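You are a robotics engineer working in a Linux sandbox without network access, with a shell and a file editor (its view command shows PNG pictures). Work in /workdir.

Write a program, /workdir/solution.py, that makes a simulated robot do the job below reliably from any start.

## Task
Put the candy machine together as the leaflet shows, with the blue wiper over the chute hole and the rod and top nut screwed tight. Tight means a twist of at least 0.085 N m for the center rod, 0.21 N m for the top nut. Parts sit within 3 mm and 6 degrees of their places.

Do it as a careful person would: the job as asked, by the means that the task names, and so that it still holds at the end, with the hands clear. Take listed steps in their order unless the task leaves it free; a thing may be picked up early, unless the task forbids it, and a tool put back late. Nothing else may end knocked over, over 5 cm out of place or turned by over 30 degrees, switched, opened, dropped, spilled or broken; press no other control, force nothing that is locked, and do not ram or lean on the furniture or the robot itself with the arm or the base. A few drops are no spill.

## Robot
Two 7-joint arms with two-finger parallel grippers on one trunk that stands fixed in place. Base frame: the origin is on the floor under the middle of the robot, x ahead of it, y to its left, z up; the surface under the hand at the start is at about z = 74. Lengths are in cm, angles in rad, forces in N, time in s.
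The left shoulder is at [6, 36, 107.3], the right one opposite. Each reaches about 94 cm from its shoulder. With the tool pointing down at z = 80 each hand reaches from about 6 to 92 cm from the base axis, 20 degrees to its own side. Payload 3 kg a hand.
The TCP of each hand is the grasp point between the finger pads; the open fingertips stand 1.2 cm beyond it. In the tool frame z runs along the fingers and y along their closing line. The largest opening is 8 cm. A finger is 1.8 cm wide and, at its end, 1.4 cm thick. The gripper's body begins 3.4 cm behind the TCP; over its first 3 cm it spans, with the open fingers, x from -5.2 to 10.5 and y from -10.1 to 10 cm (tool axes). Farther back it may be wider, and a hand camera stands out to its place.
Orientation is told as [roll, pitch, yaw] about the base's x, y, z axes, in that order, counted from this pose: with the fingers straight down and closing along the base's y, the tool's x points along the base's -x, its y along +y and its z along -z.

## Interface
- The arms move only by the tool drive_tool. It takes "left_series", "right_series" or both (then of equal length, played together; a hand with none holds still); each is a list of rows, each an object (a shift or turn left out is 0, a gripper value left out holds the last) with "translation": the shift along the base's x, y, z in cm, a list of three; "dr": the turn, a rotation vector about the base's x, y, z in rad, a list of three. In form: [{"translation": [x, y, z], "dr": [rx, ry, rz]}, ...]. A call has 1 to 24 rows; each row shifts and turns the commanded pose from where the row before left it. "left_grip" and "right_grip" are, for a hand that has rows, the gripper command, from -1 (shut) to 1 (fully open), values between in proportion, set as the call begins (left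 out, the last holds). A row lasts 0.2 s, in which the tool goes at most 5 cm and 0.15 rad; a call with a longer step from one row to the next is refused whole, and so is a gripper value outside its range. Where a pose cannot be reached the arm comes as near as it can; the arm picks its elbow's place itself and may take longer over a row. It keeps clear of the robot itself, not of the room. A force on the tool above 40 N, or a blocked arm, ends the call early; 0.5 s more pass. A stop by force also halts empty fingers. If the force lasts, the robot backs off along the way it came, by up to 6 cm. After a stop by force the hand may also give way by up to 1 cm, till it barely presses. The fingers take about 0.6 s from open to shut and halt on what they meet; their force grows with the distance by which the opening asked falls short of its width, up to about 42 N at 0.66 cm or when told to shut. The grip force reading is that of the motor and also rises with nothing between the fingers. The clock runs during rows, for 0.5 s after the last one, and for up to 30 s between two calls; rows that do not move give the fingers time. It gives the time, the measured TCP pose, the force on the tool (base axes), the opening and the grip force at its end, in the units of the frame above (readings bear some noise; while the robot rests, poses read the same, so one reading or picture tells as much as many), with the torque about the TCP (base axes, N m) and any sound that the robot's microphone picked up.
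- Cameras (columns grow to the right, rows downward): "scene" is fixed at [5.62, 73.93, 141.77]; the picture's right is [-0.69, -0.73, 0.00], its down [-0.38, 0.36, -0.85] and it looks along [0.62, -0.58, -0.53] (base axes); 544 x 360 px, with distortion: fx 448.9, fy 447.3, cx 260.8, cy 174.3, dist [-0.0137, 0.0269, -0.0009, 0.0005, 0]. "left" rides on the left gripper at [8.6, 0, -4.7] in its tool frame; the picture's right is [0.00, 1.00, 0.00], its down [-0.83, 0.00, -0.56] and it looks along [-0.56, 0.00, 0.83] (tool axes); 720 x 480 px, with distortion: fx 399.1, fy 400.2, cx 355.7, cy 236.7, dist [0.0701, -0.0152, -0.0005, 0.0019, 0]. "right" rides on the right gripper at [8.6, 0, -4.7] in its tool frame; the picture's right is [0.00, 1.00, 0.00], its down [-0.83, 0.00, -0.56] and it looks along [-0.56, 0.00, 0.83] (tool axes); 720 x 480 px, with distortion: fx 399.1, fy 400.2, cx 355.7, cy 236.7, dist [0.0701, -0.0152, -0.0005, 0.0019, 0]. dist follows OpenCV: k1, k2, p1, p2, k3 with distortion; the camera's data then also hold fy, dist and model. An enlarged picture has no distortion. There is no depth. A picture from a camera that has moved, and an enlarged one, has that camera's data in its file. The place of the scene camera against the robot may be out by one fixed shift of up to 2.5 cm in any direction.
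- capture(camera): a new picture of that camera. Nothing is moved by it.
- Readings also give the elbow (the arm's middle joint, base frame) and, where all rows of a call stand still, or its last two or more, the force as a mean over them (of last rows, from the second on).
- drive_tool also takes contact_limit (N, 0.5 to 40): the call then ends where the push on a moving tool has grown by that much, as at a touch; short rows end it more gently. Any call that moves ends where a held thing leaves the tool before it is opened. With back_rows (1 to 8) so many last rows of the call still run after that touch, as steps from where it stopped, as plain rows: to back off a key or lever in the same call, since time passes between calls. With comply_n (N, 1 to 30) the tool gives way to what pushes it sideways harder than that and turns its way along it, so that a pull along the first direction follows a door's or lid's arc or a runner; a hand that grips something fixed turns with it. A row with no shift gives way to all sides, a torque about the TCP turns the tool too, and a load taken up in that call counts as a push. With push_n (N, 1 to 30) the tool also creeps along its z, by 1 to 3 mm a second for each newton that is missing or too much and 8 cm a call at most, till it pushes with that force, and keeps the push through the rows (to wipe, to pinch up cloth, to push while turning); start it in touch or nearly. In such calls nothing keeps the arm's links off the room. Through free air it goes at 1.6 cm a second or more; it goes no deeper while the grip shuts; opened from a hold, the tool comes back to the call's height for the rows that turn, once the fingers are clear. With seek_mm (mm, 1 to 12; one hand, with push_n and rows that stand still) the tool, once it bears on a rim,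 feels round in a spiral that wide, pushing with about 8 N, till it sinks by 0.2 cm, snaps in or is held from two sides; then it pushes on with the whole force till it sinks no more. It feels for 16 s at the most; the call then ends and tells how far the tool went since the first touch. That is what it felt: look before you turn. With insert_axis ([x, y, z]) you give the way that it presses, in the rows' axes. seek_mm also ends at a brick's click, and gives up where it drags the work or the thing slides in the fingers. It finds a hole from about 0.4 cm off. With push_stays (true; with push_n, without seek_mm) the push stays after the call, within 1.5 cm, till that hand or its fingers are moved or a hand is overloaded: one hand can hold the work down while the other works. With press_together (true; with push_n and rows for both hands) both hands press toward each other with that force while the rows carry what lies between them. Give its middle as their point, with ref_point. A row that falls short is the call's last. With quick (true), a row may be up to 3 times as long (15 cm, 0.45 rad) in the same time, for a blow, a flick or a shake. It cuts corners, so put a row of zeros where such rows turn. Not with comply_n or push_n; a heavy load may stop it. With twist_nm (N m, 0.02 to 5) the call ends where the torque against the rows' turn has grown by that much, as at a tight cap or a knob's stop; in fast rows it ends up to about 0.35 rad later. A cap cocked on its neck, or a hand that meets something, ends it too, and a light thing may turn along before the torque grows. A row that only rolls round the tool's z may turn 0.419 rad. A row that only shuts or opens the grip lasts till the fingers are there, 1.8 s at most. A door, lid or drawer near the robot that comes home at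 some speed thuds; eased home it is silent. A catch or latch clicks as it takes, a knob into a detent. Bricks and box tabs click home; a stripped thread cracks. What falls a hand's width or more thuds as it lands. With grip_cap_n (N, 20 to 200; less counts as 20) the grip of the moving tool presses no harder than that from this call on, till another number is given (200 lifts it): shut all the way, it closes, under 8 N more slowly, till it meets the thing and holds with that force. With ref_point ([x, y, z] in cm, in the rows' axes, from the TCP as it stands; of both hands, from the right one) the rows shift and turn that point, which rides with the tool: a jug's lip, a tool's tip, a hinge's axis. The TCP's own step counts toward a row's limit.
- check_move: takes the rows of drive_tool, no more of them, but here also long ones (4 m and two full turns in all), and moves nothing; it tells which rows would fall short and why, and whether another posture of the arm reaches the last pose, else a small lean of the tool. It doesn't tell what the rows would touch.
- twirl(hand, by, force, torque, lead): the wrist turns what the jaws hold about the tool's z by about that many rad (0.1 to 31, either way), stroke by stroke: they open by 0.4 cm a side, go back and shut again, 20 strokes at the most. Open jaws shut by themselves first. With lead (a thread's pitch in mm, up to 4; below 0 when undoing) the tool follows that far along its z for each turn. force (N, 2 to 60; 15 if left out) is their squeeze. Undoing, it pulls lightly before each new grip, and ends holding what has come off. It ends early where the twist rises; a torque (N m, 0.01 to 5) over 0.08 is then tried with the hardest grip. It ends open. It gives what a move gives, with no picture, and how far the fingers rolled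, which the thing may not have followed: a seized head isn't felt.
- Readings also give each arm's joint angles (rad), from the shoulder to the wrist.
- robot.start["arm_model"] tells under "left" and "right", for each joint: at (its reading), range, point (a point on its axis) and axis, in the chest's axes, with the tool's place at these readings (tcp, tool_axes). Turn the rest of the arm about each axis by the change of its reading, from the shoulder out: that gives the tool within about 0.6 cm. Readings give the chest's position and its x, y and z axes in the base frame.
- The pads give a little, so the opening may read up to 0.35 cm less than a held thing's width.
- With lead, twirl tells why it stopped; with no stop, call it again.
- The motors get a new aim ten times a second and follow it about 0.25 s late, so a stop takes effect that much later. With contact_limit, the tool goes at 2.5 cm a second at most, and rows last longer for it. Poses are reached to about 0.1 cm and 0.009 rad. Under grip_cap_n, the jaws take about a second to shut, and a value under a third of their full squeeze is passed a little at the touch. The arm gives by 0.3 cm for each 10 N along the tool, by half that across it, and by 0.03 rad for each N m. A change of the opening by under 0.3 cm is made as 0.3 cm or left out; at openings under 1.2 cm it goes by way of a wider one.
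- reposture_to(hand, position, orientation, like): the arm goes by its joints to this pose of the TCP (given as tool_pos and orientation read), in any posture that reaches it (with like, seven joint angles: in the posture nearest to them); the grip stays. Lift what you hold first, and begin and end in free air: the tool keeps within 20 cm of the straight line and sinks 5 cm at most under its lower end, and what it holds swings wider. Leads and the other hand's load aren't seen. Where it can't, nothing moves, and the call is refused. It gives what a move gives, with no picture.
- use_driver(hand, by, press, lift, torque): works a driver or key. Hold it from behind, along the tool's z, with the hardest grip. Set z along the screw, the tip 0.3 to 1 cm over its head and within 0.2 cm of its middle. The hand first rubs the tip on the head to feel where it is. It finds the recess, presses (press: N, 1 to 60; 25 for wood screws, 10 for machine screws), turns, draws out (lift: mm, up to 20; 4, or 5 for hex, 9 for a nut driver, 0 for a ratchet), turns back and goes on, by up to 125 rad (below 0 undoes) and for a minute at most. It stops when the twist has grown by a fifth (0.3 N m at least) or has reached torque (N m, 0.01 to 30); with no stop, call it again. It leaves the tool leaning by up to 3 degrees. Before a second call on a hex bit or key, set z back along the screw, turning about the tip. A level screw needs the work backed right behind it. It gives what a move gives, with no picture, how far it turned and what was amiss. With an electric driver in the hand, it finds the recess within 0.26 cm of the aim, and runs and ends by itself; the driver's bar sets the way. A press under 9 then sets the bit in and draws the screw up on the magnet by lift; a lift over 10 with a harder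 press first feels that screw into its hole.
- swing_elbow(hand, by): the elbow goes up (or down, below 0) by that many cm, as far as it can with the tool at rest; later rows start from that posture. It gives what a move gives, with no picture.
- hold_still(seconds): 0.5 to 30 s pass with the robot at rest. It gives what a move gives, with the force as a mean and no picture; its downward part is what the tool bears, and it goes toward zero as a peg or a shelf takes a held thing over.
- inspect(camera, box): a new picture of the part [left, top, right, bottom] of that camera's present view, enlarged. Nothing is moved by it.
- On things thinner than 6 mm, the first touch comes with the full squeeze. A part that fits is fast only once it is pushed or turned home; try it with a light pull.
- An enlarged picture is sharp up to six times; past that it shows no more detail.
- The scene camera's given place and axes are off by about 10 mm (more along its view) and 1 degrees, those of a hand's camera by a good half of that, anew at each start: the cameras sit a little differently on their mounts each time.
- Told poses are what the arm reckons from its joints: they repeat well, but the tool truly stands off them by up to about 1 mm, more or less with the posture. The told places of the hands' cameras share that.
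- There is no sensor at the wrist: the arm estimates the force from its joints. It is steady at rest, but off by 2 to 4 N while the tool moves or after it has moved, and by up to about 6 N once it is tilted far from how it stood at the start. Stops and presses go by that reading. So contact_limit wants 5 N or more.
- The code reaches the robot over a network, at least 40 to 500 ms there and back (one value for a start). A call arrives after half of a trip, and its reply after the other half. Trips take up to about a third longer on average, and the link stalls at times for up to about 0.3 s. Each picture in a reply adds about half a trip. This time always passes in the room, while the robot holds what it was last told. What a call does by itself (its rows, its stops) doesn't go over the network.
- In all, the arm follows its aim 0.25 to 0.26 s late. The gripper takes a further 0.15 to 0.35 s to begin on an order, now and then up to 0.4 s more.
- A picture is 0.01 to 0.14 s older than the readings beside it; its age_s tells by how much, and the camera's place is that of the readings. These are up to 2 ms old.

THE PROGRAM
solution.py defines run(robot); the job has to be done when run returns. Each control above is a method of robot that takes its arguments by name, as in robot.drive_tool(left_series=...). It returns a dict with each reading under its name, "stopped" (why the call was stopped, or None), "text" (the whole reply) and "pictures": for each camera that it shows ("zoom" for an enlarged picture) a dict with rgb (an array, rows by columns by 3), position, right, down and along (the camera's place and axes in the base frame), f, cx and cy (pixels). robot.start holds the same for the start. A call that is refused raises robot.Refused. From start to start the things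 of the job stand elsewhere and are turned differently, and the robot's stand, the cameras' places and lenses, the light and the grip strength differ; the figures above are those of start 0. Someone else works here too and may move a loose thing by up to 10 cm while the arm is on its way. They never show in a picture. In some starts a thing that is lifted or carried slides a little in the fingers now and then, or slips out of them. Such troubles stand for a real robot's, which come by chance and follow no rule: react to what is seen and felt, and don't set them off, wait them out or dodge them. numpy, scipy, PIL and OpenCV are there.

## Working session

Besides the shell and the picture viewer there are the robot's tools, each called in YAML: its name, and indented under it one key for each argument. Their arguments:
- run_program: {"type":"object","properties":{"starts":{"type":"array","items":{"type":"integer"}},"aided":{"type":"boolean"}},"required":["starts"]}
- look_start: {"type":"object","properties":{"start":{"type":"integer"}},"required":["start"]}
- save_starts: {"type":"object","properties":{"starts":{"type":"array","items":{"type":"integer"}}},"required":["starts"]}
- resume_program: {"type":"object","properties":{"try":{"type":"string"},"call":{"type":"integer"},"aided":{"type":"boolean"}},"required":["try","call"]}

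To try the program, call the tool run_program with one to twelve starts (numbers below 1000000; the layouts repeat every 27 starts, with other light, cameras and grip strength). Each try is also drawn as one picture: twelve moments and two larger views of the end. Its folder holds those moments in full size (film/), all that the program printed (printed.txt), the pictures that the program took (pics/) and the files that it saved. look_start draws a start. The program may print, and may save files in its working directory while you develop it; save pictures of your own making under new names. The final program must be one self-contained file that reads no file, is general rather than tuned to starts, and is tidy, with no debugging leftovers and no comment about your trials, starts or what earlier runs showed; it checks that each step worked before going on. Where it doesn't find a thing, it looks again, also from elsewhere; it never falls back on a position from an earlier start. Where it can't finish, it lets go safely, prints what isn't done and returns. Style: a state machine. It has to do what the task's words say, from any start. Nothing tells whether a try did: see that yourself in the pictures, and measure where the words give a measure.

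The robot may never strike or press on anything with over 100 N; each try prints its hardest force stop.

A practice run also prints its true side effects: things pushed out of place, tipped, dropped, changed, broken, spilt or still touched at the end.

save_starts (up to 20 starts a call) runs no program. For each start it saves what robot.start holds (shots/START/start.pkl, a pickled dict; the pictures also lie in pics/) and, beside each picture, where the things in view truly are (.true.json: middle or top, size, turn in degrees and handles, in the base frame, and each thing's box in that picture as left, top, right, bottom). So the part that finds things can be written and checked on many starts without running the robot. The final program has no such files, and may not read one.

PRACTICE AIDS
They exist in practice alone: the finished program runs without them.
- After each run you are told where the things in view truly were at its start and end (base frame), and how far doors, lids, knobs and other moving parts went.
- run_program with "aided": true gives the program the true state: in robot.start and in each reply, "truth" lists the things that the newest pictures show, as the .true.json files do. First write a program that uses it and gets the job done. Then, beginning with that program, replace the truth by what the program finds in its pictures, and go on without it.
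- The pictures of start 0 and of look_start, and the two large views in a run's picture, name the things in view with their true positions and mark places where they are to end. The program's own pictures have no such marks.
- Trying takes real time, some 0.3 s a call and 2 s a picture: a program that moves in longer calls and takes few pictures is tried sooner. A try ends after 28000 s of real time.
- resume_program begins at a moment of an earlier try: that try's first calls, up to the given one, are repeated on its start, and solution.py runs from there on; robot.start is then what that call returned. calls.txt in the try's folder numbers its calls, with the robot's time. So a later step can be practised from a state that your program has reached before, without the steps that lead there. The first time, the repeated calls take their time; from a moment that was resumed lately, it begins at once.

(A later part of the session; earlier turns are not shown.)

```bash
cd /workdir; for s in 9 0 2; do echo "--- $s"; grep -E "^==|^!!|SEAT|SOUND|REFUSED|END" runs/019_start$s/log.txt | tr '\n' ';' | sed 's/== //g; s/call /c/g' | cut -c1-3500; echo; done
```

```text
--- 9
PREPARE  c0 t=0;SURVEY  c26 t=28;CHOOSE  c158 t=213;PICK gear c158 t=213;FIT gear c173 t=242;CHECK gear c191 t=274;  SEAT gear [ 0.059 -0.008  0.004];CHOOSE gear c197 t=279;PICK wheel c197 t=279;FIT wheel c211 t=301;CHECK wheel c229 t=330;  SEAT wheel [ 0.097 -0.032  0.005];CHOOSE wheel c235 t=335;PICK wiper c235 t=335;FIT wiper c250 t=360;CHECK wiper c268 t=388;  SEAT wiper [ 0.056 -0.003  0.003];CHOOSE wiper c274 t=393;PICK rod c274 t=393;FIT rod c288 t=413;CHECK rod c305 t=440;  SEAT rod [0.009 0.645 0.004];CHOOSE rod c311 t=444;SCREW rod c311 t=444;CHECK rod c351 t=536;  SEAT rod [0.064 0.348 0.021];!! TROUBLE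 the rod is 0.06 cm beside its seat, 0.35 cm above it and 1 degrees off;RECOVER rod c357 t=541;CHOOSE rod c359 t=546;SCREW rod c359 t=546;CHECK rod c388 t=615;  SEAT rod [0.039 0.293 0.002];!! TROUBLE the rod is 0.04 cm beside its seat, 0.29 cm above it and 0 degrees off;RECOVER rod c394 t=619;CHOOSE rod c396 t=624;SCREW rod c396 t=624;CHECK rod c435 t=710;  SEAT rod [0.041 0.062 0.001];CHOOSE rod c441 t=714;PICK globe c441 t=714;FIT globe c455 t=737;CHECK globe c480 t=775;  SEAT globe [0.009 0.028 0.   ];CHOOSE globe c486 t=780;PICK lid c486 t=780;FIT lid c500 t=801;CHECK lid c521 t=834;  SEAT lid [0.043 0.02  0.003];CHOOSE lid c527 t=839;PICK nut c527 t=839;FIT nut c544 t=866;CHECK nut c561 t=892;  SEAT nut [0.025 0.593 0.003];CHOOSE nut c567 t=896;SCREW nut c567 t=896;CHECK nut c643 t=1101;  SEAT nut [0.06  0.068 0.003];CHOOSE nut c649 t=1105;FIND dish c649 t=1105;CHOOSE dish c741 t=1242;PICK dish c741 t=1242;FIT dish c758 t=1269;CHECK dish c776 t=1299;  SEAT dish [ 0.052 -0.008  0.003];CHOOSE dish c782 t=1303;FINISH dish c782 t=1303;END t 1314.6 calls 788;

--- 0
PREPARE  c0 t=0;SURVEY  c26 t=29;CHOOSE  c126 t=173;PICK gear c126 t=173;FIT gear c143 t=204;CHECK gear c161 t=236;  SEAT gear [0.05  0.004 0.002];CHOOSE gear c167 t=241;PICK wheel c167 t=241;FIT wheel c181 t=264;CHECK wheel c199 t=293;  SEAT wheel [ 0.057 -0.005  0.002];CHOOSE wheel c205 t=298;PICK wiper c205 t=298;FIT wiper c221 t=326;CHECK wiper c241 t=356;  SEAT wiper [0.035 0.032 0.009];CHOOSE wiper c247 t=361;PICK rod c247 t=361;FIT rod c263 t=383;CHECK rod c280 t=408;  SEAT rod [0.046 0.847 0.002];CHOOSE rod c286 t=413;SCREW rod c286 t=413;CHECK rod c308 t=451;  SEAT rod [0.024 0.448 0.003];!! TROUBLE the rod is 0.02 cm beside its seat, 0.45 cm above it and 0 degrees off;RECOVER rod c314 t=455;CHOOSE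 rod c316 t=460;SCREW rod c316 t=460;CHECK rod c359 t=554;  SEAT rod [0.009 0.322 0.002];!! TROUBLE the rod is 0.01 cm beside its seat, 0.32 cm above it and 0 degrees off;RECOVER rod c365 t=558;CHOOSE rod c367 t=563;SCREW rod c367 t=563;CHECK rod c386 t=587;  SEAT rod [0.023 0.337 0.003];!! TROUBLE the rod is 0.02 cm beside its seat, 0.34 cm above it and 0 degrees off;RECOVER rod c392 t=592;CHOOSE rod c394 t=596;SCREW rod c394 t=596;CHECK rod c442 t=708;  SEAT rod [0.017 0.002 0.002];CHOOSE rod c448 t=712;BRING_OUT nut c448 t=712;!! TROUBLE no grasp suits the nut;RECOVER nut c448 t=712;FIND nut c450 t=720;CHOOSE nut c468 t=740;BRING_OUT nut c468 t=740;!! TROUBLE no grasp suits the nut;RECOVER nut c468 t=740;FIND nut c468 t=740;CHOOSE nut c498 t=793;PICK globe c498 t=793;FIT globe c514 t=825;CHECK globe c541 t=866;  SEAT globe [0.097 0.008 0.002];CHOOSE globe c547 t=870;PICK lid c547 t=870;FIT lid c561 t=892;CHECK lid c582 t=926;  SEAT lid [ 0.066 -0.064  0.001];CHOOSE lid c588 t=931;PICK nut c588 t=931;BRING_OUT nut c588 t=931;!! TROUBLE no grasp suits the nut;RECOVER nut c588 t=931;FIND nut c588 t=931;CHOOSE nut c609 t=960;PICK nut c609 t=960;BRING_OUT nut c609 t=960;!! TROUBLE no grasp suits the nut;RECOVER nut c609 t=960;FIND nut c609 t=960;CHOOSE nut c629 t=993;PICK nut c629 t=993;BRING_OUT nut c629 t=993;!! TROUBLE no grasp suits the nut;RECOVER nut c629 t=993;FIND nut c629 t=993;CHOOSE nut c649 t=1026;PICK nut c649 t=1026;BRING_OUT nut c649 t=1026;!! TROUBLE no grasp suits the nut;RECOVER nut c649 t=1026;FIND nut c649 t=1026;CHOOSE nut c669 t=1060;PICK nut c669 t=1060;BRING_OUT nut c669 t=1060;!! TROUBLE no grasp suits the nut;FINISH nut c669 t=1060;END t 1072.6 calls 671;

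--- 2
PREPARE  c0 t=0;SURVEY  c26 t=27;CHOOSE  c130 t=169;PICK gear c130 t=169;FIT gear c145 t=197;CHECK gear c163 t=226;  SEAT gear [ 0.036 -0.02   0.011];CHOOSE gear c169 t=230;PICK wheel c169 t=230;FIT wheel c185 t=257;CHECK wheel c204 t=289;  SEAT wheel [0.057 0.02  0.014];CHOOSE wheel c210 t=294;PICK wiper c210 t=294;FIT wiper c226 t=319;CHECK wiper c244 t=348;  SEAT wiper [ 0.019 -0.014  0.012];CHOOSE wiper c250 t=352;PICK rod c250 t=352;FIT rod c264 t=372;CHECK rod c281 t=398;  SEAT rod [0.02  0.679 0.003];CHOOSE rod c287 t=402;SCREW rod c287 t=402;CHECK rod c336 t=517;  SEAT rod [0.055 0.205 0.007];CHOOSE rod c342 t=521;BRING_OUT nut c342 t=521;!! TROUBLE no grasp suits the nut;RECOVER nut c342 t=521;FIND nut c344 t=527;CHOOSE nut c362 t=548;BRING_OUT nut c362 t=548;!! TROUBLE no grasp suits the nut;RECOVER nut c362 t=548;FIND nut c362 t=548;CHOOSE nut c378 t=572;PICK globe c378 t=572;FIT globe c394 t=602;CHECK globe c419 t=639;  SEAT globe [0.077 0.083 0.002];CHOOSE globe c425 t=644;PICK lid c425 t=644;FIT lid c439 t=666;CHECK lid c458 t=697;  SEAT lid [0.072 0.077 0.004];CHOOSE lid c464 t=701;PICK nut c464 t=701;BRING_OUT nut c464 t=701;!! TROUBLE no grasp suits the nut;RECOVER nut c464 t=701;FIND nut c464 t=701;CHOOSE nut c489 t=740;PICK nut c489 t=740;BRING_OUT nut c489 t=740;!! TROUBLE no grasp suits the nut;RECOVER nut c489 t=740;FIND nut c489 t=740;CHOOSE nut c511 t=778;PICK nut c511 t=778;BRING_OUT nut c511 t=778;!! TROUBLE no grasp suits the nut;RECOVER nut c511 t=778;FIND nut c511 t=778;CHOOSE nut c531 t=814;PICK nut c531 t=814;BRING_OUT nut c531 t=814;!! TROUBLE no grasp suits the nut;RECOVER nut c531 t=814;FIND nut c531 t=814;CHOOSE nut c551 t=849;PICK nut c551 t=849;BRING_OUT nut c551 t=849;!! TROUBLE no grasp suits the nut;FINISH nut c551 t=849;END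 t 860.8 calls 553;
```

View /workdir/runs/019_start9/film.png

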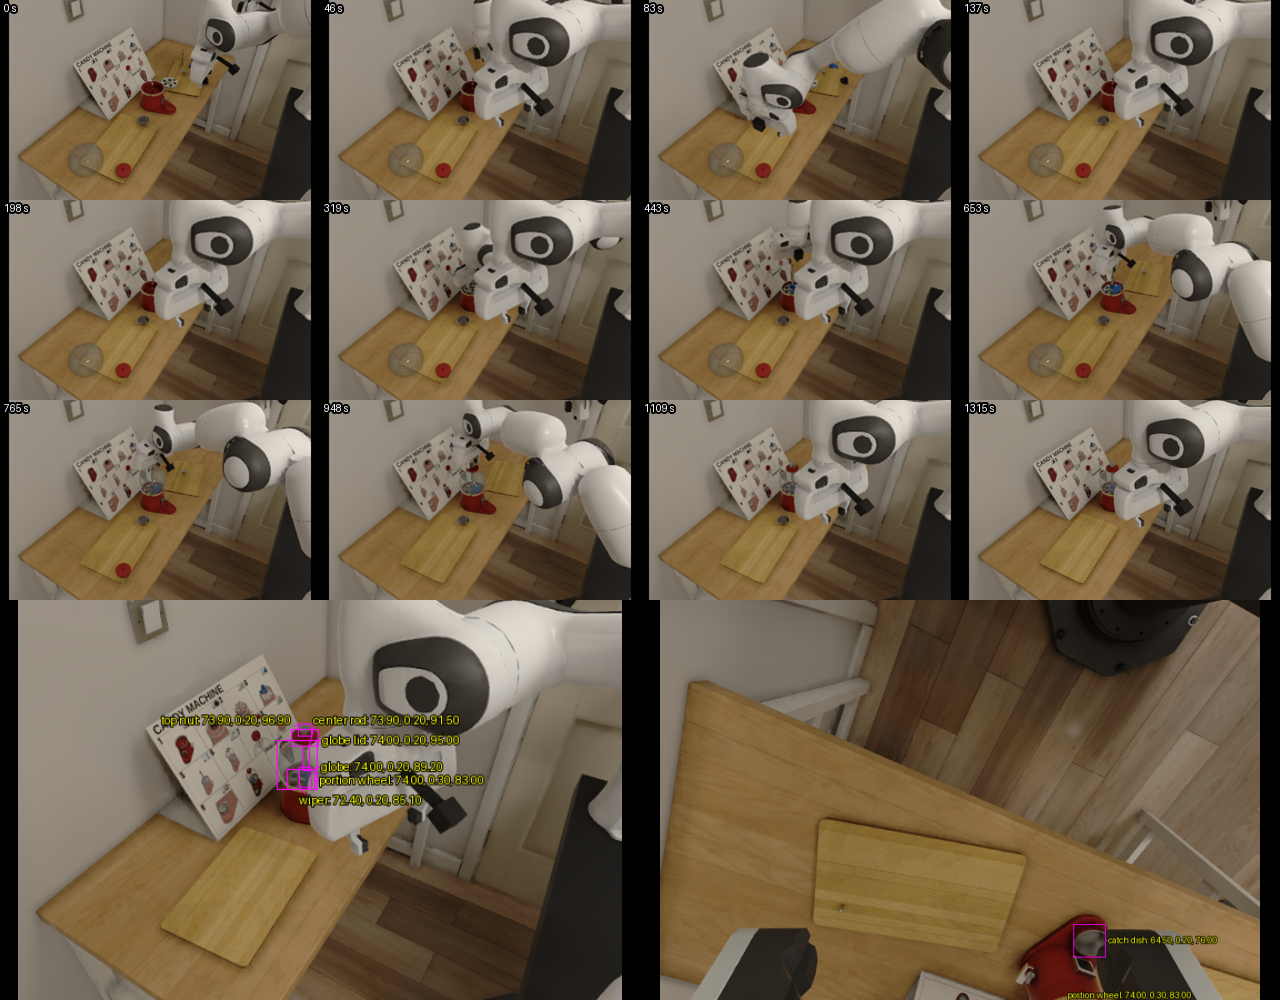

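```bash
cd /workdir; awk '/== SCREW rod/{p=1} /== CHOOSE/{if(p&&n++>6)exit} p' runs/019_start9/log.txt | grep -E "twist_nm|^==|SEAT|go True|grip_cap" | cut -c1-230 | head -90
```

```text
== SCREW rod call 311 t=444
    r go True [ 41.  -34.  112.3] lean 11 yaw 25 off 0.19 swing 1 j=[ 0.1 -0.5 -0.   2.4 -0.1  1.4 -0.3]
    l go True [ 74.1   0.1 100.5] lean 0 yaw -0 off 0.05 swing 4 j=[ 0.4  0.8  0.1  1.  -0.1  1.3  0.5]
    l drive1 left_grip=-1.0 grip_cap_n=200 c324 t=466 at [74.    0.25 94.52] w=1.38 g=27 F=[ 0.8 -0.2  0.7] M=[-0.07  0.14  0.02] off [-0.02 -0.02  0.02]  
    l drive24 twist_nm=0.15 c325 t=472 at [74.05  0.23 94.46] w=1.38 g=27 F=[ 1.9 -0.3  0.1] M=[ 0.05  0.37 -0.11] off [ 0.03 -0.04  0.01]  
    l drive1 left_grip=-1.0 grip_cap_n=200 c329 t=481 at [74.    0.22 94.5 ] w=1.39 g=27 F=[ 1.2 -1.5 -0.5] M=[ 0.2   0.2  -0.12] off [-0.02 -0.05  0.05]  
    l drive24 twist_nm=0.15 c330 t=486 at [74.04  0.26 94.47] w=1.38 g=27 F=[ 0.3 -0.9  0.1] M=[0.06 0.06 0.03] off [ 0.02 -0.01  0.08] STOP stopped in row 13 (left hand): the torque grew by the amount asked 
    l drive1 left_grip=-1.0 grip_cap_n=200 c333 t=492 at [73.97  0.24 94.42] w=1.38 g=27 F=[ 1.7 -1.6 -0.9] M=[ 0.13  0.33 -0.02] off [-0.05 -0.03  0.  ]  
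    l drive24 twist_nm=0.15 c334 t=497 at [74.05  0.25 94.35] w=1.38 g=27 F=[ 4.9 -3.   0. ] M=[-0.1   0.29 -0.16] off [ 0.03 -0.02 -0.02]  
    l drive1 left_grip=-1.0 grip_cap_n=200 c338 t=507 at [73.98  0.26 94.36] w=1.40 g=26 F=[ 2.8 -1.6  0. ] M=[ 0.01  0.28 -0.04] off [-0.04 -0.01 -0.01]  
    l drive24 twist_nm=0.15 c339 t=513 at [74.06  0.27 94.28] w=1.40 g=27 F=[ 6.  -4.7 -0.6] M=[0.1  0.41 0.03] off [ 0.04  0.   -0.04]  
    l drive1 left_grip=-1.0 grip_cap_n=200 c343 t=522 at [73.95  0.25 94.31] w=1.36 g=27 F=[ 1.1 -1.2 -0.5] M=[-0.01  0.39 -0.27] off [-0.07 -0.02 -0.01]  
    l drive24 twist_nm=0.15 c344 t=524 at [73.96  0.28 94.3 ] w=1.36 g=27 F=[ 0.9 -1.7  0.2] M=[ 0.01  0.3  -0.1 ] off [-0.06  0.01  0.04] STOP stopped in row 4 (left hand): the torque grew by the amount asked 
    l drive1 left_grip=-1.0 grip_cap_n=200 c347 t=528 at [74.01  0.26 94.31] w=1.40 g=27 F=[ 2.1 -0.9 -0.3] M=[ 0.01  0.26 -0.11] off [-0.01 -0.01  0.  ]  
    l drive24 twist_nm=0.15 c348 t=530 at [74.02  0.27 94.29] w=1.40 g=26 F=[ 1.7 -0.7 -0.8] M=[ 0.12  0.3  -0.03] off [0.   0.   0.04] STOP stopped in row 9 (left hand): the torque grew by the amount asked 
== CHECK rod call 351 t=536
  SEAT rod [0.064 0.348 0.021]
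== RECOVER rod call 357 t=541
== CHOOSE rod call 359 t=546
== SCREW rod call 359 t=546
    l go True [ 73.9   0.2 100.2] lean 0 yaw -0 off 0.02 swing 1 j=[ 0.5  0.8  0.   1.  -0.   1.3  0.5]
    l drive1 left_grip=-1.0 grip_cap_n=200 c370 t=559 at [73.99  0.26 94.25] w=1.40 g=27 F=[ 0.1 -0.7  0.5] M=[ 0.16 -0.06  0.02] off [ 0.06  0.   -0.02]  
    l drive24 twist_nm=0.15 c371 t=565 at [74.02  0.24 94.17] w=1.40 g=27 F=[ 4.1 -0.2  0.3] M=[ 0.02  0.2  -0.02] off [ 0.09 -0.02 -0.05]  
    l drive1 left_grip=-1.0 grip_cap_n=200 c375 t=574 at [73.93  0.24 94.2 ] w=1.38 g=27 F=[ 0.8 -1.4 -0.8] M=[ 0.03  0.18 -0.06] off [-0.   -0.02 -0.02]  
    l drive24 twist_nm=0.15 c376 t=581 at [74.06  0.22 94.13] w=1.38 g=27 F=[ 6.9 -3.1 -0.4] M=[0.1  0.39 0.05] off [ 0.13 -0.04 -0.03]  
    l drive1 left_grip=-1.0 grip_cap_n=200 c380 t=590 at [73.92  0.25 94.17] w=1.39 g=27 F=[ 1.3  0.3 -0.1] M=[-0.01  0.31 -0.15] off [-0.01 -0.01  0.01]  
    l drive24 twist_nm=0.15 c381 t=598 at [74.1   0.25 94.11] w=1.39 g=27 F=[ 2.2 -0.4 -0.6] M=[-0.02  0.27  0.13] off [ 0.17 -0.01  0.  ] STOP stopped in row 24 (left hand): the torque grew by the amount asked 
    l drive1 left_grip=-1.0 grip_cap_n=200 c384 t=606 at [73.87  0.25 94.15] w=1.39 g=27 F=[ 2.  -0.4 -1.9] M=[ 0.03  0.35 -0.06] off [-0.06 -0.01  0.04]  
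    l drive24 twist_nm=0.15 c385 t=609 at [73.91  0.36 94.15] w=1.39 g=28 F=[1.2 0.2 0. ] M=[0.1  0.21 0.02] off [-0.02  0.1   0.09] STOP stopped in row 8 (left hand): the torque grew by the amount asked 
== CHECK rod call 388 t=615
  SEAT rod [0.039 0.293 0.002]
== RECOVER rod call 394 t=619
== CHOOSE rod call 396 t=624
== SCREW rod call 396 t=624
    l go True [ 73.9   0.2 100.1] lean 0 yaw -0 off 0.03 swing 0 j=[ 0.5  0.8  0.   1.  -0.   1.3  0.5]
    l drive1 left_grip=-1.0 grip_cap_n=200 c407 t=638 at [73.94  0.27 94.13] w=1.35 g=27 F=[ 0.8 -2.1  0.5] M=[0.14 0.18 0.11] off [-0.    0.   -0.01]  
    l drive24 twist_nm=0.15 c408 t=643 at [74.06  0.26 94.06] w=1.35 g=27 F=[ 6.7 -2.6  1.1] M=[-0.04  0.41 -0.08] off [ 0.12 -0.01 -0.03]  
    l drive1 left_grip=-1.0 grip_cap_n=200 c412 t=653 at [73.91  0.26 94.07] w=1.40 g=26 F=[ 1.3 -1.3  0.3] M=[-0.08  0.18  0.04] off [-0.03 -0.01 -0.02]  
    l drive24 twist_nm=0.15 c413 t=658 at [74.1   0.24 94.01] w=1.40 g=27 F=[ 6.7 -2.7  0. ] M=[ 0.03  0.3  -0.05] off [ 0.16 -0.03 -0.02]  
    l drive1 left_grip=-1.0 grip_cap_n=200 c417 t=668 at [73.96  0.27 94.04] w=1.38 g=28 F=[ 1.9 -0.1  0.3] M=[-0.12  0.3  -0.04] off [0.02 0.   0.01]  
    l drive24 twist_nm=0.15 c418 t=674 at [74.03  0.26 93.97] w=1.38 g=27 F=[ 4.1 -0.5  0.2] M=[ 0.05  0.37 -0.14] off [ 0.09 -0.01 -0.01]  
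    l drive1 left_grip=-1.0 grip_cap_n=200 c422 t=684 at [73.93  0.23 94.02] w=1.39 g=27 F=[ 2.1 -0.7 -0.3] M=[ 0.19  0.43 -0.03] off [-0.01 -0.04  0.04]  
    l drive24 twist_nm=0.15 c423 t=689 at [74.05  0.23 93.95] w=1.39 g=28 F=[ 8.  -3.5 -0.6] M=[ 0.15  0.43 -0.28] off [ 0.11 -0.04  0.02]  
    l drive1 left_grip=-1.0 grip_cap_n=200 c427 t=699 at [73.91  0.25 93.95] w=1.39 g=27 F=[ 2.3 -2.5  0. ] M=[ 0.09  0.36 -0.08] off [-0.03 -0.02  0.02]  
    l drive24 twist_nm=0.15 c428 t=700 at [73.91  0.28 93.94] w=1.39 g=28 F=[ 1.6 -1.5 -0.4] M=[ 0.25  0.24 -0.1 ] off [-0.03  0.01  0.07] STOP stopped in row 4 (left hand): the torque grew by the amount asked 
    l drive1 left_grip=-1.0 grip_cap_n=200 c431 t=704 at [73.92  0.24 93.9 ] w=1.40 g=27 F=[ 1.5 -1.6 -0.7] M=[ 0.2   0.23 -0.09] off [-0.02 -0.03 -0.02]  
    l drive24 twist_nm=0.15 c432 t=706 at [73.92  0.24 93.89] w=1.40 g=27 F=[ 1.5 -1.  -0.1] M=[ 0.08  0.21 -0.05] off [-0.02 -0.03  0.03] STOP stopped in row 2 (left hand): the torque grew by the amount asked 
== CHECK rod call 435 t=710
  SEAT rod [0.041 0.062 0.001]
== CHOOSE rod call 441 t=714
== PICK globe call 441 t=714
    l go True [76.1 45.5 91.9] lean 2 yaw 65 off 0.07 swing 10 j=[ 0.1  0.6 -0.3  1.6  0.2  0.9  0.9]
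    l drive1 left_grip=-1.0 grip_cap_n=25 c451 t=732 at [76.35 45.47 85.97] w=5.32 g=27 F=[ 1.1 -0.8 -0.6] M=[0.1  0.32 0.07] off [ 0.    0.01 -0.03]  
== FIT globe call 455 t=737
    l go True [ 73.9   0.3 110.9] lean 11 yaw -13 off 0.06 swing 2 j=[ 0.5  0.6  0.1  1.1 -0.1  1.2  0.3]
== CHECK globe call 480 t=775
  SEAT globe [0.009 0.028 0.   ]
== CHOOSE globe call 486 t=780
== PICK lid call 486 t=780
    l go True [63.7 38.8 82.5] lean 8 yaw -52 off 0.13 swing 0 j=[-0.   0.5 -0.   2.  -0.1  0.7 -0.8]
    l drive1 left_grip=-1.0 grip_cap_n=25 c496 t=796 at [63.08 39.44 76.74] w=5.63 g=27 F=[ 1.7 -0.8  0.4] M=[0.14 0.41 0.03] off [-0.1  0.  -0. ]  
== FIT lid call 500 t=801
    l go True [ 74.    0.3 102.4] lean 8 yaw 155 off 0.03 swing 13 j=[ 0.3  0.7  0.3  1.2 -0.3  1.1 -3. ]
== CHECK lid call 521 t=834
  SEAT lid [0.043 0.02  0.003]
== CHOOSE lid call 527 t=839
== PICK nut call 527 t=839
    l go True [ 41.   34.  112.3] lean 11 yaw -25 off 0.05 swing 4 j=[-0.1 -0.5  0.1  2.4 -0.   1.4 -0.4]
    r go True [ 72.1 -29.4  82.6] lean 10 yaw 52 off 0.08 swing 1 j=[ 0.1  0.7 -0.   1.6 -0.2  0.9 -0.7]
    r drive1 right_grip=-1.0 grip_cap_n=40 c540 t=862 at [ 71.42 -30.21  76.78] w=2.67 g=27 F=[ 1.5 -1.  -2. ] M=[-0.08  0.13  0.1 ] off [ 0.03 -0.05  0.02]  
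== FIT nut call 544 t=866
    r go True [ 74.1   0.3 101.5] lean 10 yaw 149 off 0.05 swing 15 j=[ 0.3  0.8  0.3  1.1 -0.4  1.2 -1.9]
== CHECK nut call 561 t=892
  SEAT nut [0.025 0.593 0.003]
== CHOOSE nut call 567 t=896
== SCREW nut call 567 t=896
    r go True [ 41.  -34.  112.3] lean 11 yaw 25 off 0.09 swing 4 j=[-0.1 -0.5  0.1  2.4 -0.   1.4 -0.4]
    l go True [ 74.    0.2 104.3] lean 0 yaw -0 off 0.05 swing 13 j=[ 0.3  0.9  0.3  0.9 -0.2  1.4  0.6]
    l drive1 left_grip=-1.0 grip_cap_n=200 c580 t=918 at [73.96  0.26 98.32] w=2.69 g=27 F=[ 1.6 -0.8 -0.3] M=[0.15 0.26 0.05] off [-0.01 -0.01  0.04]  
    l drive24 twist_nm=0.3 c581 t=924 at [74.    0.24 98.23] w=2.69 g=27 F=[ 3.4 -1.3 -0.7] M=[0.28 0.29 0.04] off [ 0.03 -0.03  0.  ]  
    l drive1 left_grip=-1.0 grip_cap_n=200 c585 t=933 at [73.92  0.25 98.2 ] w=2.63 g=27 F=[-0.3 -1.  -0.9] M=[ 0.19 -0.04 -0.16] off [-0.05 -0.02 -0.03]  
    l drive24 twist_nm=0.3 c586 t=941 at [74.01  0.25 98.13] w=2.62 g=27 F=[ 6.5 -4.1 -0.4] M=[0.22 0.18 0.05] off [ 0.04 -0.02 -0.04]  
    l drive1 left_grip=-1.0 grip_cap_n=200 c590 t=950 at [73.95  0.25 98.11] w=2.71 g=27 F=[ 0.8 -0.9  0.2] M=[0.07 0.3  0.06] off [-0.02 -0.02 -0.06]  
    l drive24 twist_nm=0.3 c591 t=956 at [74.03  0.25 98.05] w=2.71 g=27 F=[ 6.  -2.9 -0.3] M=[ 0.1   0.11 -0.09] off [ 0.06 -0.02 -0.07]  
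    l drive1 left_grip=-1.0 grip_cap_n=200 c595 t=966 at [73.97  0.25 98.1 ] w=2.68 g=27 F=[ 0.5 -1.2 -0.6] M=[0.17 0.32 0.12] off [ 0.   -0.02 -0.02]  
    l drive24 twist_nm=0.3 c596 t=971 at [73.98  0.26 98.01] w=2.68 g=27 F=[ 1.5 -1.  -0.1] M=[ 0.11  0.32 -0.05] off [ 0.01 -0.01 -0.06]  
    l drive1 left_grip=-1.0 grip_cap_n=200 c600 t=980 at [73.93  0.24 98.04] w=2.63 g=27 F=[ 0.4 -1.7 -0.7] M=[ 0.19  0.32 -0.1 ] off [-0.04 -0.03 -0.03]  
    l drive24 twist_nm=0.3 c601 t=986 at [73.99  0.24 97.96] w=2.62 g=27 F=[ 5.4 -0.3 -0.5] M=[0.05 0.14 0.09] off [ 0.02 -0.03 -0.05]  
    l drive1 left_grip=-1.0 grip_cap_n=200 c605 t=995 at [73.93  0.26 98.01] w=2.71 g=27 F=[ 1.3 -2.6 -0.2] M=[0.1  0.39 0.04] off [-0.04 -0.01  0.  ]  
    l drive24 twist_nm=0.3 c606 t=1000 at [73.99  0.25 97.95] w=2.71 g=27 F=[ 4.6 -1.  -0.9] M=[ 0.16  0.21 -0.11] off [ 0.02 -0.02 -0.01]  
```

```bash
cd /workdir; for s in 0 1 2 6 9 22; do echo "--- $s grip $(grep 'grip_cap_n=200' runs/019_start$s/log.txt | head -1 | grep -o 'g=[0-9]*')"; grep -E "twist_nm|== SCREW|SEAT (rod|nut)" runs/019_start$s/log.txt | sed -E 's/.*drive([0-9]+) twist_nm=([.0-9]+) .* F=(\[[^]]*\]) M=\[[^]]* ([-.0-9]+) *\] off \[[^]]*\] *(STOP stopped in row ([0-9]+))?.*/\1:\6:\3/' | tr -s ' ' | tr '\n' ' '; echo; done; grep -h "\['" runs/019_*/log.txt | sed 's/.*\(\[.[a-zA-Z].*\)/\1/' | cut -c1-150 | sort | uniq -c | sort -rn | head
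```

```text
--- 0 grip g=42
 SEAT rod [0.046 0.847 0.002] == SCREW rod call 286 t=413 24:3:[0.9 0.4 3.7] 24:9:[-0.5 1. -0.2]  SEAT rod [0.024 0.448 0.003] == SCREW rod call 316 t=460 24::[-4. 2. 0.9] 24::[0.2 1.4 0.7] 24:8:[ 0.7 1. -0.9] 24::[ 0.4 -0.4 1.4] 24::[4.3 0.1 2.3] 24:10:[ 2. -1.1 0.4] 24:5:[ 0.4 -0.8 0. ]  SEAT rod [0.009 0.322 0.002] == SCREW rod call 367 t=563 24:3:[1. 2.6 0.8] 24:3:[1.3 1.3 1.3]  SEAT rod [0.023 0.337 0.003] == SCREW rod call 394 t=596 24::[-0.4 -0.2 1.7] 24::[ 0.5 -1.7 0.3] 24:18:[ 0. -2.2 0. ] 24::[7.2 0.3 0.5] 24::[4.5 1.8 1.2] 24::[ 6.5 -1.1 0. ] 24:6:[0. 2.2 0.8] 24:3:[-1.7 0.8 -0.9]  SEAT rod [0.017 0.002 0.002] 
--- 1 grip g=30
 SEAT rod [0.035 0.749 0.004] == SCREW rod call 311 t=463 24::[-3. 0.7 1.4] 24:9:[-0.4 -0.9 0.1] 24:9:[0.2 1.1 0.2]  SEAT rod [0.032 0.622 0.009] == SCREW rod call 342 t=521 24::[-3.9 -1.8 0.6] 24:10:[ 0.3 0.3 -0.2] 24:3:[0.4 0.2 0.3]  SEAT rod [0.127 0.246 0.037] 
--- 2 grip g=43
 SEAT rod [0.02 0.679 0.003] == SCREW rod call 287 t=402 24:7:[ 0.4 -0.3 -0.4] 24::[-0.1 0.2 -0.5] 24:4:[ 0.7 -0.9 1.2] 24::[ 6.9 -1. -1. ] 24::[ 4.3 -0.1 -0.6] 24::[2.3 1.9 0.5] 24:16:[ 0.5 -0.2 -0.8] 24:11:[ 0.1 0.2 -0.3]  SEAT rod [0.055 0.205 0.007] 
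--- 6 grip g=44
 SEAT rod [0.019 0.673 0.006] == SCREW rod call 304 t=413 13::[-4.7 1.5 1.5] 13::[-3.8 0.7 0.4] 13:9:[-1.8 3.2 1.2] 13::[-6.5 0.6 0.9] 13::[-4.3 -0.3 0.1] 13::[-5.4 0.5 0.5] 13::[-3. 0.8 1.5] 13::[-3.9 1.6 1.2] 13::[-5.6 -2.2 0.1] 13:3:[-2.3 0.7 0.3] 13::[-1.4 1.6 3. ] 13:5:[-1.1 -0.2 0.6] 13:7:[ 0.1 -0.3 -0.3]  SEAT rod [0.047 0.331 0.013] == SCREW rod call 377 t=557 13::[-2. -3.5 2.6] 13::[-1. -2.5 1.1] 13::[-2.3 -0.7 2.3] 13::[-1.4 -2. 0.9] 13::[ 0.1 -1.7 4. ] 13::[-3.6 -1.7 0.8] 13::[-0.1 -1.1 3.9] 13::[-2. -1.3 1.1] 13::[-2.8 -0.1 1.9] 13:11:[ 0.5 -0.4 1.1] 13:4:[-2.2 0.9 1. ]  SEAT rod [0.082 0.031 0.015]  SEAT nut [0.005 0.635 0.002] == SCREW nut call 570 t=862 13::[ 0.2 -0.4 2.4] 13::[0.5 1.2 4.1] 13::[-0.5 -1.9 1. ] 13::[-2.5 0.1 2.3] 13::[-1.2 -1.9 1.2] 13::[-2.5 -0.9 1. ] 13::[-1.3 -1.8 1.7] 13::[0.7 0. 2.7] 13::[-1. 0.3 2.2] 13::[-0.8 -0.4 2. ] 13::[ 1. -1.9 3.9] 13::[-0.9 0.5 1.2] 13::[-1.5 -1.4 1.6] 13::[-1.1 0.1 1.8] 13::[-1.3 -1.1 1.9] 13::[0.3 0.3 0.5] 13::[-0.3 -1.4 4.9] 13::[-0.3 -0.3 1. ] 13::[ 0.1 -0.1 0.1] 13::[-1.1 -2.2 2.4] 13::[-1.3 -2.3 1. ] 13:9:[-0.4 1.2 1.6] 13:6:[-2.8 3.2 0.6]  SEAT nut [0.046 0.024 0.003] 
--- 9 grip g=27
 SEAT rod [0.009 0.645 0.004] == SCREW rod call 311 t=444 24::[ 1.9 -0.3 0.1] 24:13:[ 0.3 -0.9 0.1] 24::[ 4.9 -3. 0. ] 24::[ 6. -4.7 -0.6] 24:4:[ 0.9 -1.7 0.2] 24:9:[ 1.7 -0.7 -0.8]  SEAT rod [0.064 0.348 0.021] == SCREW rod call 359 t=546 24::[ 4.1 -0.2 0.3] 24::[ 6.9 -3.1 -0.4] 24:24:[ 2.2 -0.4 -0.6] 24:8:[1.2 0.2 0. ]  SEAT rod [0.039 0.293 0.002] == SCREW rod call 396 t=624 24::[ 6.7 -2.6 1.1] 24::[ 6.7 -2.7 0. ] 24::[ 4.1 -0.5 0.2] 24::[ 8. -3.5 -0.6] 24:4:[ 1.6 -1.5 -0.4] 24:2:[ 1.5 -1. -0.1]  SEAT rod [0.041 0.062 0.001]  SEAT nut [0.025 0.593 0.003] == SCREW nut call 567 t=896 24::[ 3.4 -1.3 -0.7] 24::[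 6.5 -4.1 -0.4] 24::[ 6. -2.9 -0.3] 24::[ 1.5 -1. -0.1] 24::[ 5.4 -0.3 -0.5] 24::[ 4.6 -1. -0.9] 24::[ 4.5 -1.2 -0.2] 24::[ 5.4 -1. 0. ] 24::[ 5.3 -1.2 -0.9] 24::[ 2.6 -1.8 0.5] 24::[ 2.2 -0.9 -0.1] 24:10:[ 0.7 -1.6 -2.2] 24:3:[ 0.7 -1.9 -0.8]  SEAT nut [0.06 0.068 0.003] 
--- 22 grip g=26
 SEAT rod [0.025 0.711 0.003] == SCREW rod call 288 t=412 13::[-2.4 -0.3 0.8] 13:6:[ 2.3 -1.3 -0.2] 13::[-0.6 -2.5 -1.2] 13::[-0.7 -3.7 1.3] 13:3:[-0.7 -0.1 0.5] 13::[-3.4 -1.9 3. ] 13:13:[-0.9 -0.9 0.6] 13:13:[-0.2 -0.6 0.2]  SEAT rod [0.012 0.413 0.003] == SCREW rod call 342 t=521 13:10:[ 2.2 -1.9 -0.5] 13:6:[ 0.7 -0.7 0.5]  SEAT rod [0.01 0.23 0.031] 
     43 ['hardest press of base, trunk or arm so far: 40 N', 'stops so far: 9']
      1 ['the right tool went since the first touch: [0.31, 0.04, -0.19]']
      1 ['the right forearm leant on something, up to 43 N', 'hardest press of base, trunk or arm so far: 40 N', 'stops so far: 7']
      1 ['the right forearm leant on something, up to 39 N', 'hardest press of base, trunk or arm so far: 40 N', 'stops so far: 9']
      1 ['the right forearm leant on something, up to 39 N', 'hardest press of base, trunk or arm so far: 37 N', 'stops so far: 6']
      1 ['the right forearm leant on something, up to 39 N', 'hardest press of base, trunk or arm so far: 37 N', 'stops so far: 3']
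      1 ['the right forearm leant on something, up to 38 N', 'hardest press of base, trunk or arm so far: 37 N', 'stops so far: 4']
      1 ['the right forearm leant on something, up to 34 N', 'hardest press of base, trunk or arm so far: 37 N', 'stops so far: 6']
      1 ['the right forearm leant on something, up to 32 N', 'hardest press of base, trunk or arm so far: 37 N', 'stops so far: 6']
      1 ['the right forearm leant on something, up to 28 N', 'hardest press of base, trunk or arm so far: 40 N', 'stops so far: 8']
```

```bash
cd /workdir; for s in 1 6 22; do echo "--- $s"; grep -E "^==|^!!|SEAT|SOUND|REFUSED|END" runs/019_start$s/log.txt | tr '\n' ';' | sed 's/== //g; s/call /c/g' | cut -c1-3000; echo; done
```

```text
--- 1
PREPARE  c0 t=0;SURVEY  c26 t=33;CHOOSE  c126 t=172;PICK gear c126 t=172;FIT gear c141 t=199;CHECK gear c160 t=234;  SEAT gear [0.05  0.023 0.014];CHOOSE gear c166 t=239;PICK wheel c166 t=239;FIT wheel c181 t=265;CHECK wheel c199 t=296;  SEAT wheel [0.016 0.037 0.008];CHOOSE wheel c205 t=302;PICK wiper c205 t=302;!! TROUBLE the wiper slipped out of the fingers;RECOVER wiper c217 t=322;FIND wiper c219 t=327;CHOOSE wiper c237 t=351;PICK wiper c237 t=351;FIT wiper c251 t=374;CHECK wiper c269 t=404;  SEAT wiper [0.042 0.046 0.007];CHOOSE wiper c275 t=410;PICK rod c275 t=410;FIT rod c289 t=432;CHECK rod c305 t=458;  SEAT rod [0.035 0.749 0.004];CHOOSE rod c311 t=463;SCREW rod c311 t=463;CHECK rod c334 t=510;  SEAT rod [0.032 0.622 0.009];!! TROUBLE the rod is 0.03 cm beside its seat, 0.62 cm above it and 1 degrees off;RECOVER rod c340 t=516;CHOOSE rod c342 t=521;SCREW rod c342 t=521;CHECK rod c365 t=565;  SEAT rod [0.127 0.246 0.037];CHOOSE rod c371 t=570;PICK globe c371 t=570;FIT globe c387 t=596;CHECK globe c414 t=645;  SEAT globe [0.12  0.054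 0.006];CHOOSE globe c420 t=651;PICK lid c420 t=651;FIT lid c435 t=676;CHECK lid c455 t=728;  SEAT lid [0.179 0.366 0.088];!! TROUBLE the lid is 0.18 cm beside its seat, 0.37 cm above it and 5 degrees off;RECOVER lid c461 t=733;FIND lid c461 t=733;!! TROUBLE the lid is nowhere to be seen;RECOVER lid c546 t=866;FIND lid c546 t=866;!! TROUBLE the lid is nowhere to be seen;RECOVER lid c649 t=1039;FIND lid c651 t=1048;!! TROUBLE the lid is nowhere to be seen;RECOVER lid c764 t=1234;FIND lid c764 t=1234;!! TROUBLE the lid is nowhere to be seen;RECOVER lid c873 t=1420;FIND lid c873 t=1420;!! TROUBLE the lid is nowhere to be seen;RECOVER lid c975 t=1592;FIND lid c975 t=1592;!! TROUBLE the lid is nowhere to be seen;FINISH lid c1085 t=1777;END t 1784.3 calls 1087;

--- 6
PREPARE  c0 t=0;SURVEY  c26 t=27;CHOOSE  c151 t=196;PICK gear c151 t=196;FIT gear c165 t=219;CHECK gear c183 t=249;  SEAT gear [ 0.05  -0.014  0.002];CHOOSE gear c189 t=253;PICK wheel c189 t=253;FIT wheel c203 t=275;CHECK wheel c221 t=304;  SEAT wheel [ 0.041 -0.027  0.014];CHOOSE wheel c227 t=308;PICK wiper c227 t=308;FIT wiper c242 t=331;CHECK wiper c260 t=358;  SEAT wiper [ 0.028 -0.051  0.01 ];CHOOSE wiper c266 t=362;PICK rod c266 t=362;FIT rod c280 t=382;CHECK rod c298 t=409;  SEAT rod [0.019 0.673 0.006];CHOOSE rod c304 t=413;SCREW rod c304 t=413;CHECK rod c367 t=544;  SEAT rod [0.047 0.331 0.013];!! TROUBLE the rod is 0.05 cm beside its seat, 0.33 cm above it and 1 degrees off;RECOVER rod c373 t=548;CHOOSE rod c377 t=557;SCREW rod c377 t=557;CHECK rod c434 t=672;  SEAT rod [0.082 0.031 0.015];CHOOSE rod c440 t=676;PICK globe c440 t=676;FIT globe c457 t=707;CHECK globe c484 t=745;  SEAT globe [ 0.037 -0.129  0.001];CHOOSE globe c490 t=749;PICK lid c490 t=749;FIT lid c504 t=771;CHECK lid c522 t=797;  SEAT lid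 [0.033 0.048 0.004];CHOOSE lid c528 t=801;PICK nut c528 t=801;FIT nut c544 t=826;CHECK nut c564 t=858;  SEAT nut [0.005 0.635 0.002];CHOOSE nut c570 t=862;SCREW nut c570 t=862;CHECK nut c673 t=1098;  SEAT nut [0.046 0.024 0.003];CHOOSE nut c679 t=1103;FIND dish c679 t=1103;CHOOSE dish c705 t=1134;PICK dish c705 t=1134;FIT dish c722 t=1164;!! TROUBLE the dish does not go down into its seat;RECOVER dish c737 t=1185;!! TROUBLE the base is nowhere to be seen;RECOVER dish c764 t=1216;!! TROUBLE the base is nowhere to be seen;RECOVER dish c803 t=1261;!! TROUBLE the base is nowhere to be seen;RECOVER dish c842 t=1305;!! TROUBLE the base is nowhere to be seen;RECOVER dish c881 t=1350;!! TROUBLE the base is nowhere to be seen;RECOVER dish c922 t=1398;!! TROUBLE the base is nowhere to be seen;FINISH dish c961 t=1443;END t 1477.8 calls 976;

--- 22
PREPARE  c0 t=0;SURVEY  c26 t=30;CHOOSE  c126 t=164;PICK gear c126 t=164;FIT gear c141 t=191;CHECK gear c162 t=228;  SEAT gear [ 0.026 -0.01   0.016];CHOOSE gear c168 t=233;PICK wheel c168 t=233;FIT wheel c182 t=256;CHECK wheel c202 t=290;  SEAT wheel [ 0.037 -0.011  0.002];CHOOSE wheel c208 t=295;PICK wiper c208 t=295;FIT wiper c223 t=320;CHECK wiper c242 t=351;  SEAT wiper [ 0.053 -0.046  0.027];CHOOSE wiper c248 t=356;PICK rod c248 t=356;FIT rod c262 t=378;CHECK rod c282 t=408;  SEAT rod [0.025 0.711 0.003];CHOOSE rod c288 t=412;SCREW rod c288 t=412;CHECK rod c334 t=511;  SEAT rod [0.012 0.413 0.003];!! TROUBLE the rod is 0.01 cm beside its seat, 0.41 cm above it and 0 degrees off;RECOVER rod c340 t=516;CHOOSE rod c342 t=521;SCREW rod c342 t=521;CHECK rod c363 t=556;  SEAT rod [0.01  0.23  0.031];CHOOSE rod c369 t=561;BRING_OUT nut c369 t=561;!! TROUBLE the right hand was stopped on its way: stopped in row 24 (right hand): the arm was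 blocked; the commanded pose is now the measured one;RECOVER nut c386 t=591;!! TROUBLE the right hand was stopped on its way: stopped in row 2 (right hand): the arm was blocked (forearm on something outside); the commanded pose is now the measured one;RECOVER nut c399 t=604;!! TROUBLE the right hand was stopped on its way: stopped in row 2 (right hand): the arm was blocked (forearm on something outside); the commanded pose is now the measured one;RECOVER nut c412 t=617;!! TROUBLE the base is nowhere to be seen;RECOVER nut c447 t=662;!! TROUBLE the base is nowhere to be seen;RECOVER nut c480 t=702;!! TROUBLE the base is nowhere to be seen;RECOVER nut c513 t=742;!! TROUBLE the base is nowhere to be seen;FINISH nut c546 t=783;END t 790.3 calls 551;
```

```bash
cd /workdir; awk '/== BRING_OUT nut/{p=1} p&&n++<45' runs/019_start22/log.txt | cut -c1-330
```

```text
== BRING_OUT nut call 369 t=561
 > pick nut
 > reach_round nut
    r drive1 right_grip=0.1499999999999999 c370 t=564 at [ 78.71  -1.56 100.03] w=4.55 g=0 F=[-0.5  1.2 -3.8] M=[ 0.14 -0.07 -0.25] off [-0.01 -0.04  0.02]  
    r drive16  c372 t=568 at [ 84.94 -46.67  81.55] w=4.55 g=0 F=[ 1.8 -0.4 -0.4] M=[ 0.11  0.36 -0.16] off [-0.   -0.03 -0.01]  
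    r go True [ 84.9 -46.6  81.6] lean 20 yaw 26 off 0.03 swing 6 j=[-0.3  1.   0.2  1.3  0.1  0.6 -0.8]
  refine nut v[65] s=0.85 [ 86.854 -45.784  76.291] lean 179.7@22 yaw 3.1 d [ 0.033 -0.019  0.013] r [0.3 0.  0. ] (0.1s)
    r drive9 contact_limit=7.0 c375 t=572 at [ 86.35 -46.01  77.33] w=4.55 g=0 F=[ 2.7 -1.   0.7] M=[0.14 0.46 0.08] off [-0.03 -0.01 -0.02]  
    r drive3 contact_limit=7.0 c376 t=574 at [ 86.61 -45.84  76.65] w=4.55 g=0 F=[ 1.3 -0.2  1. ] M=[0.05 0.35 0.11] off [-0.01  0.05 -0.04]  
    r drive3 contact_limit=7.0 c377 t=575 at [ 86.74 -45.86  76.24] w=4.55 g=0 F=[ 1.3 -0.8  0.8] M=[0.07 0.37 0.1 ] off [-0.02  0.01 -0.03]  
    r drive3 contact_limit=7.0 c378 t=576 at [ 86.89 -45.8   75.88] w=4.55 g=0 F=[1.1 0.2 0.5] M=[0.01 0.31 0.04] off [ 0.02 -0.   -0.06]  
    r drive1 right_grip=-1.0 grip_cap_n=40 c379 t=578 at [ 86.89 -45.81  75.92] w=2.73 g=25 F=[ 0.5 -0.3  0.9] M=[-0.01  0.22  0.01] off [ 0.02 -0.01 -0.02]  
 > lift_clear
    r drive5 contact_limit=15 c380 t=580 at [ 86.89 -45.79  77.45] w=2.73 g=26 F=[ 2.4  0.7 -3.9] M=[ 0.01  0.36 -0.26] off [0.02 0.01 0.01]  
    r drive4  c381 t=582 at [ 85.88 -46.24  81.16] w=2.73 g=26 F=[ 1.  -0.4 -2.1] M=[ 0.13  0.08 -0.02] off [-0.05 -0.   -0.09]  
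  search nut v[66] s=0.80 [ 85.856 -46.251  81.584] lean 179.7@34 yaw 1.0 d [-0.008 -0.056  0.013] r [ 0.1  0.  -2.2] (0.3s)
 > pass_over
    l drive1 left_grip=0.1499999999999999 c384 t=585 at [ 41.    33.9  112.27] w=4.58 g=0 F=[-0.6 -0.1  0.9] M=[ 0.1  -0.2   0.14] off [-0.01 -0.08 -0.05]  
    r drive27  c386 t=591 at [ 66.37 -23.75  99.61] w=2.73 g=26 F=[-3.8 -2.5 -3.1] M=[ 0.33  0.35 -0.5 ] off [ 0.27 -0.31  5.68] STOP stopped in row 24 (right hand): the arm was blocked ['the right forearm leant on something, up to 20 N', 'stops so far: 1']
!! TROUBLE the right hand was stopped on its way: stopped in row 24 (right hand): the arm was blocked; the commanded pose is now the measured one
== RECOVER nut call 386 t=591
 > withdraw
 > withdraw
    r drive1 right_grip=-1.0 c387 t=592 at [ 66.34 -23.71  99.61] w=2.73 g=26 F=[-3.6 -2.9 -3. ] M=[ 0.37  0.34 -0.5 ] off [-0.03  0.04  0.  ]  ['the right forearm leant on something, up to 10 N', 'stops so far: 1']
 > lift_clear
    r drive5 contact_limit=15 c388 t=594 at [ 66.35 -23.73 100.61] w=2.73 g=26 F=[-5.1  0.8 -6.1] M=[ 0.74  0.46 -0.64] off [-0.02  0.02 -0.5 ] STOP stopped in row 5 (right hand): the arm was blocked ['the right forearm leant on something, up to 16 N', 'stops so far: 2']
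    r drive3  c389 t=595 at [ 66.56 -24.33 100.91] w=2.73 g=26 F=[-4.  -0.1 -4.9] M=[ 0.42  0.4  -0.42] off [-0.36  2.26 -0.01] STOP stopped in row 3 (right hand): the arm was blocked (forearm on something outside) ['the right forearm leant on something, up to 39 N', 'hardest press of base, trunk or arm so far: 37 N', 'stops so 
 > find_machine
    l drive2  c391 t=596 at [ 41.04  34.05 112.3 ] w=4.58 g=0 F=[-0.3  1.5 -1.2] M=[ 0.02 -0.14  0.04] off [ 0.03  0.07 -0.02]  ['the right forearm leant on something, up to 23 N', 'hardest press of base, trunk or arm so far: 37 N', 'stops so far: 3']
    l go True [ 41.   34.  112.3] lean 11 yaw -25 off 0.08 swing 3 j=[ 0.2 -0.5 -0.1  2.4 -0.1  1.4 -0.3]
    l drive7  c395 t=601 at [ 41.01  33.95 112.26] w=4.58 g=0 F=[-0.6  0.9 -1.9] M=[-0.05  0.15  0.03] off [ 0.   -0.03 -0.06]  ['the right forearm leant on something, up to 20 N', 'hardest press of base, trunk or arm so far: 37 N', 'stops so far: 3']
    l go True [ 41.   34.  112.3] lean 11 yaw 15 off 0.07 swing 2 j=[ 0.1 -0.5 -0.1  2.4  0.   1.4  0.3]
 > measure_machine
    r drive21  c399 t=604 at [ 66.42 -24.18 100.96] w=2.73 g=26 F=[-4.1 -1.6 -4.6] M=[ 0.38  0.33 -0.36] off [ 25.41   9.84 -11.36] STOP stopped in row 2 (right hand): the arm was blocked (forearm on something outside) ['the right forearm leant on something, up to 38 N', 'hardest press of base, trunk or arm so far: 37 N', 'stops
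!! TROUBLE the right hand was stopped on its way: stopped in row 2 (right hand): the arm was blocked (forearm on something outside); the commanded pose is now the measured one
== RECOVER nut call 399 t=604
 > withdraw
 > withdraw
    r drive1 right_grip=-1.0 c400 t=605 at [ 66.43 -24.19 100.96] w=2.73 g=26 F=[-4.2 -1.5 -4.5] M=[ 0.38  0.33 -0.36] off [ 0.01 -0.01  0.  ]  ['the right forearm leant on something, up to 17 N', 'hardest press of base, trunk or arm so far: 37 N', 'stops so far: 4']
 > lift_clear
    r drive5 contact_limit=15 c401 t=606 at [ 66.42 -24.08 101.15] w=2.73 g=26 F=[-4.3 -3.1 -5.2] M=[ 0.49  0.38 -0.42] off [ 0.    0.1  -1.31] STOP stopped in row 3 (right hand): the arm was blocked (forearm on something outside) ['the right forearm leant on something, up to 21 N', 'hardest press of base, trunk or arm so far: 3
    r drive3  c402 t=608 at [ 66.52 -24.5  101.39] w=2.73 g=26 F=[-3.6 -0.5 -6.4] M=[ 0.74  0.57 -0.27] off [-0.51  2.43 -0.06] STOP stopped in row 3 (right hand): the arm was blocked (forearm on something outside) ['the right forearm leant on something, up to 39 N', 'hardest press of base, trunk or arm so far: 37 N', 'stops so 
 > find_machine
    l drive7  c404 t=610 at [ 40.98  33.95 112.31] w=4.58 g=0 F=[1.9 2.  1.3] M=[-0.1   0.25  0.12] off [-0.03 -0.03 -0.01]  ['the right forearm leant on something, up to 34 N', 'hardest press of base, trunk or arm so far: 37 N', 'stops so far: 6']
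    l go True [ 41.   34.  112.3] lean 11 yaw -25 off 0.04 swing 3 j=[ 0.2 -0.5 -0.1  2.4 -0.1  1.4 -0.3]
```

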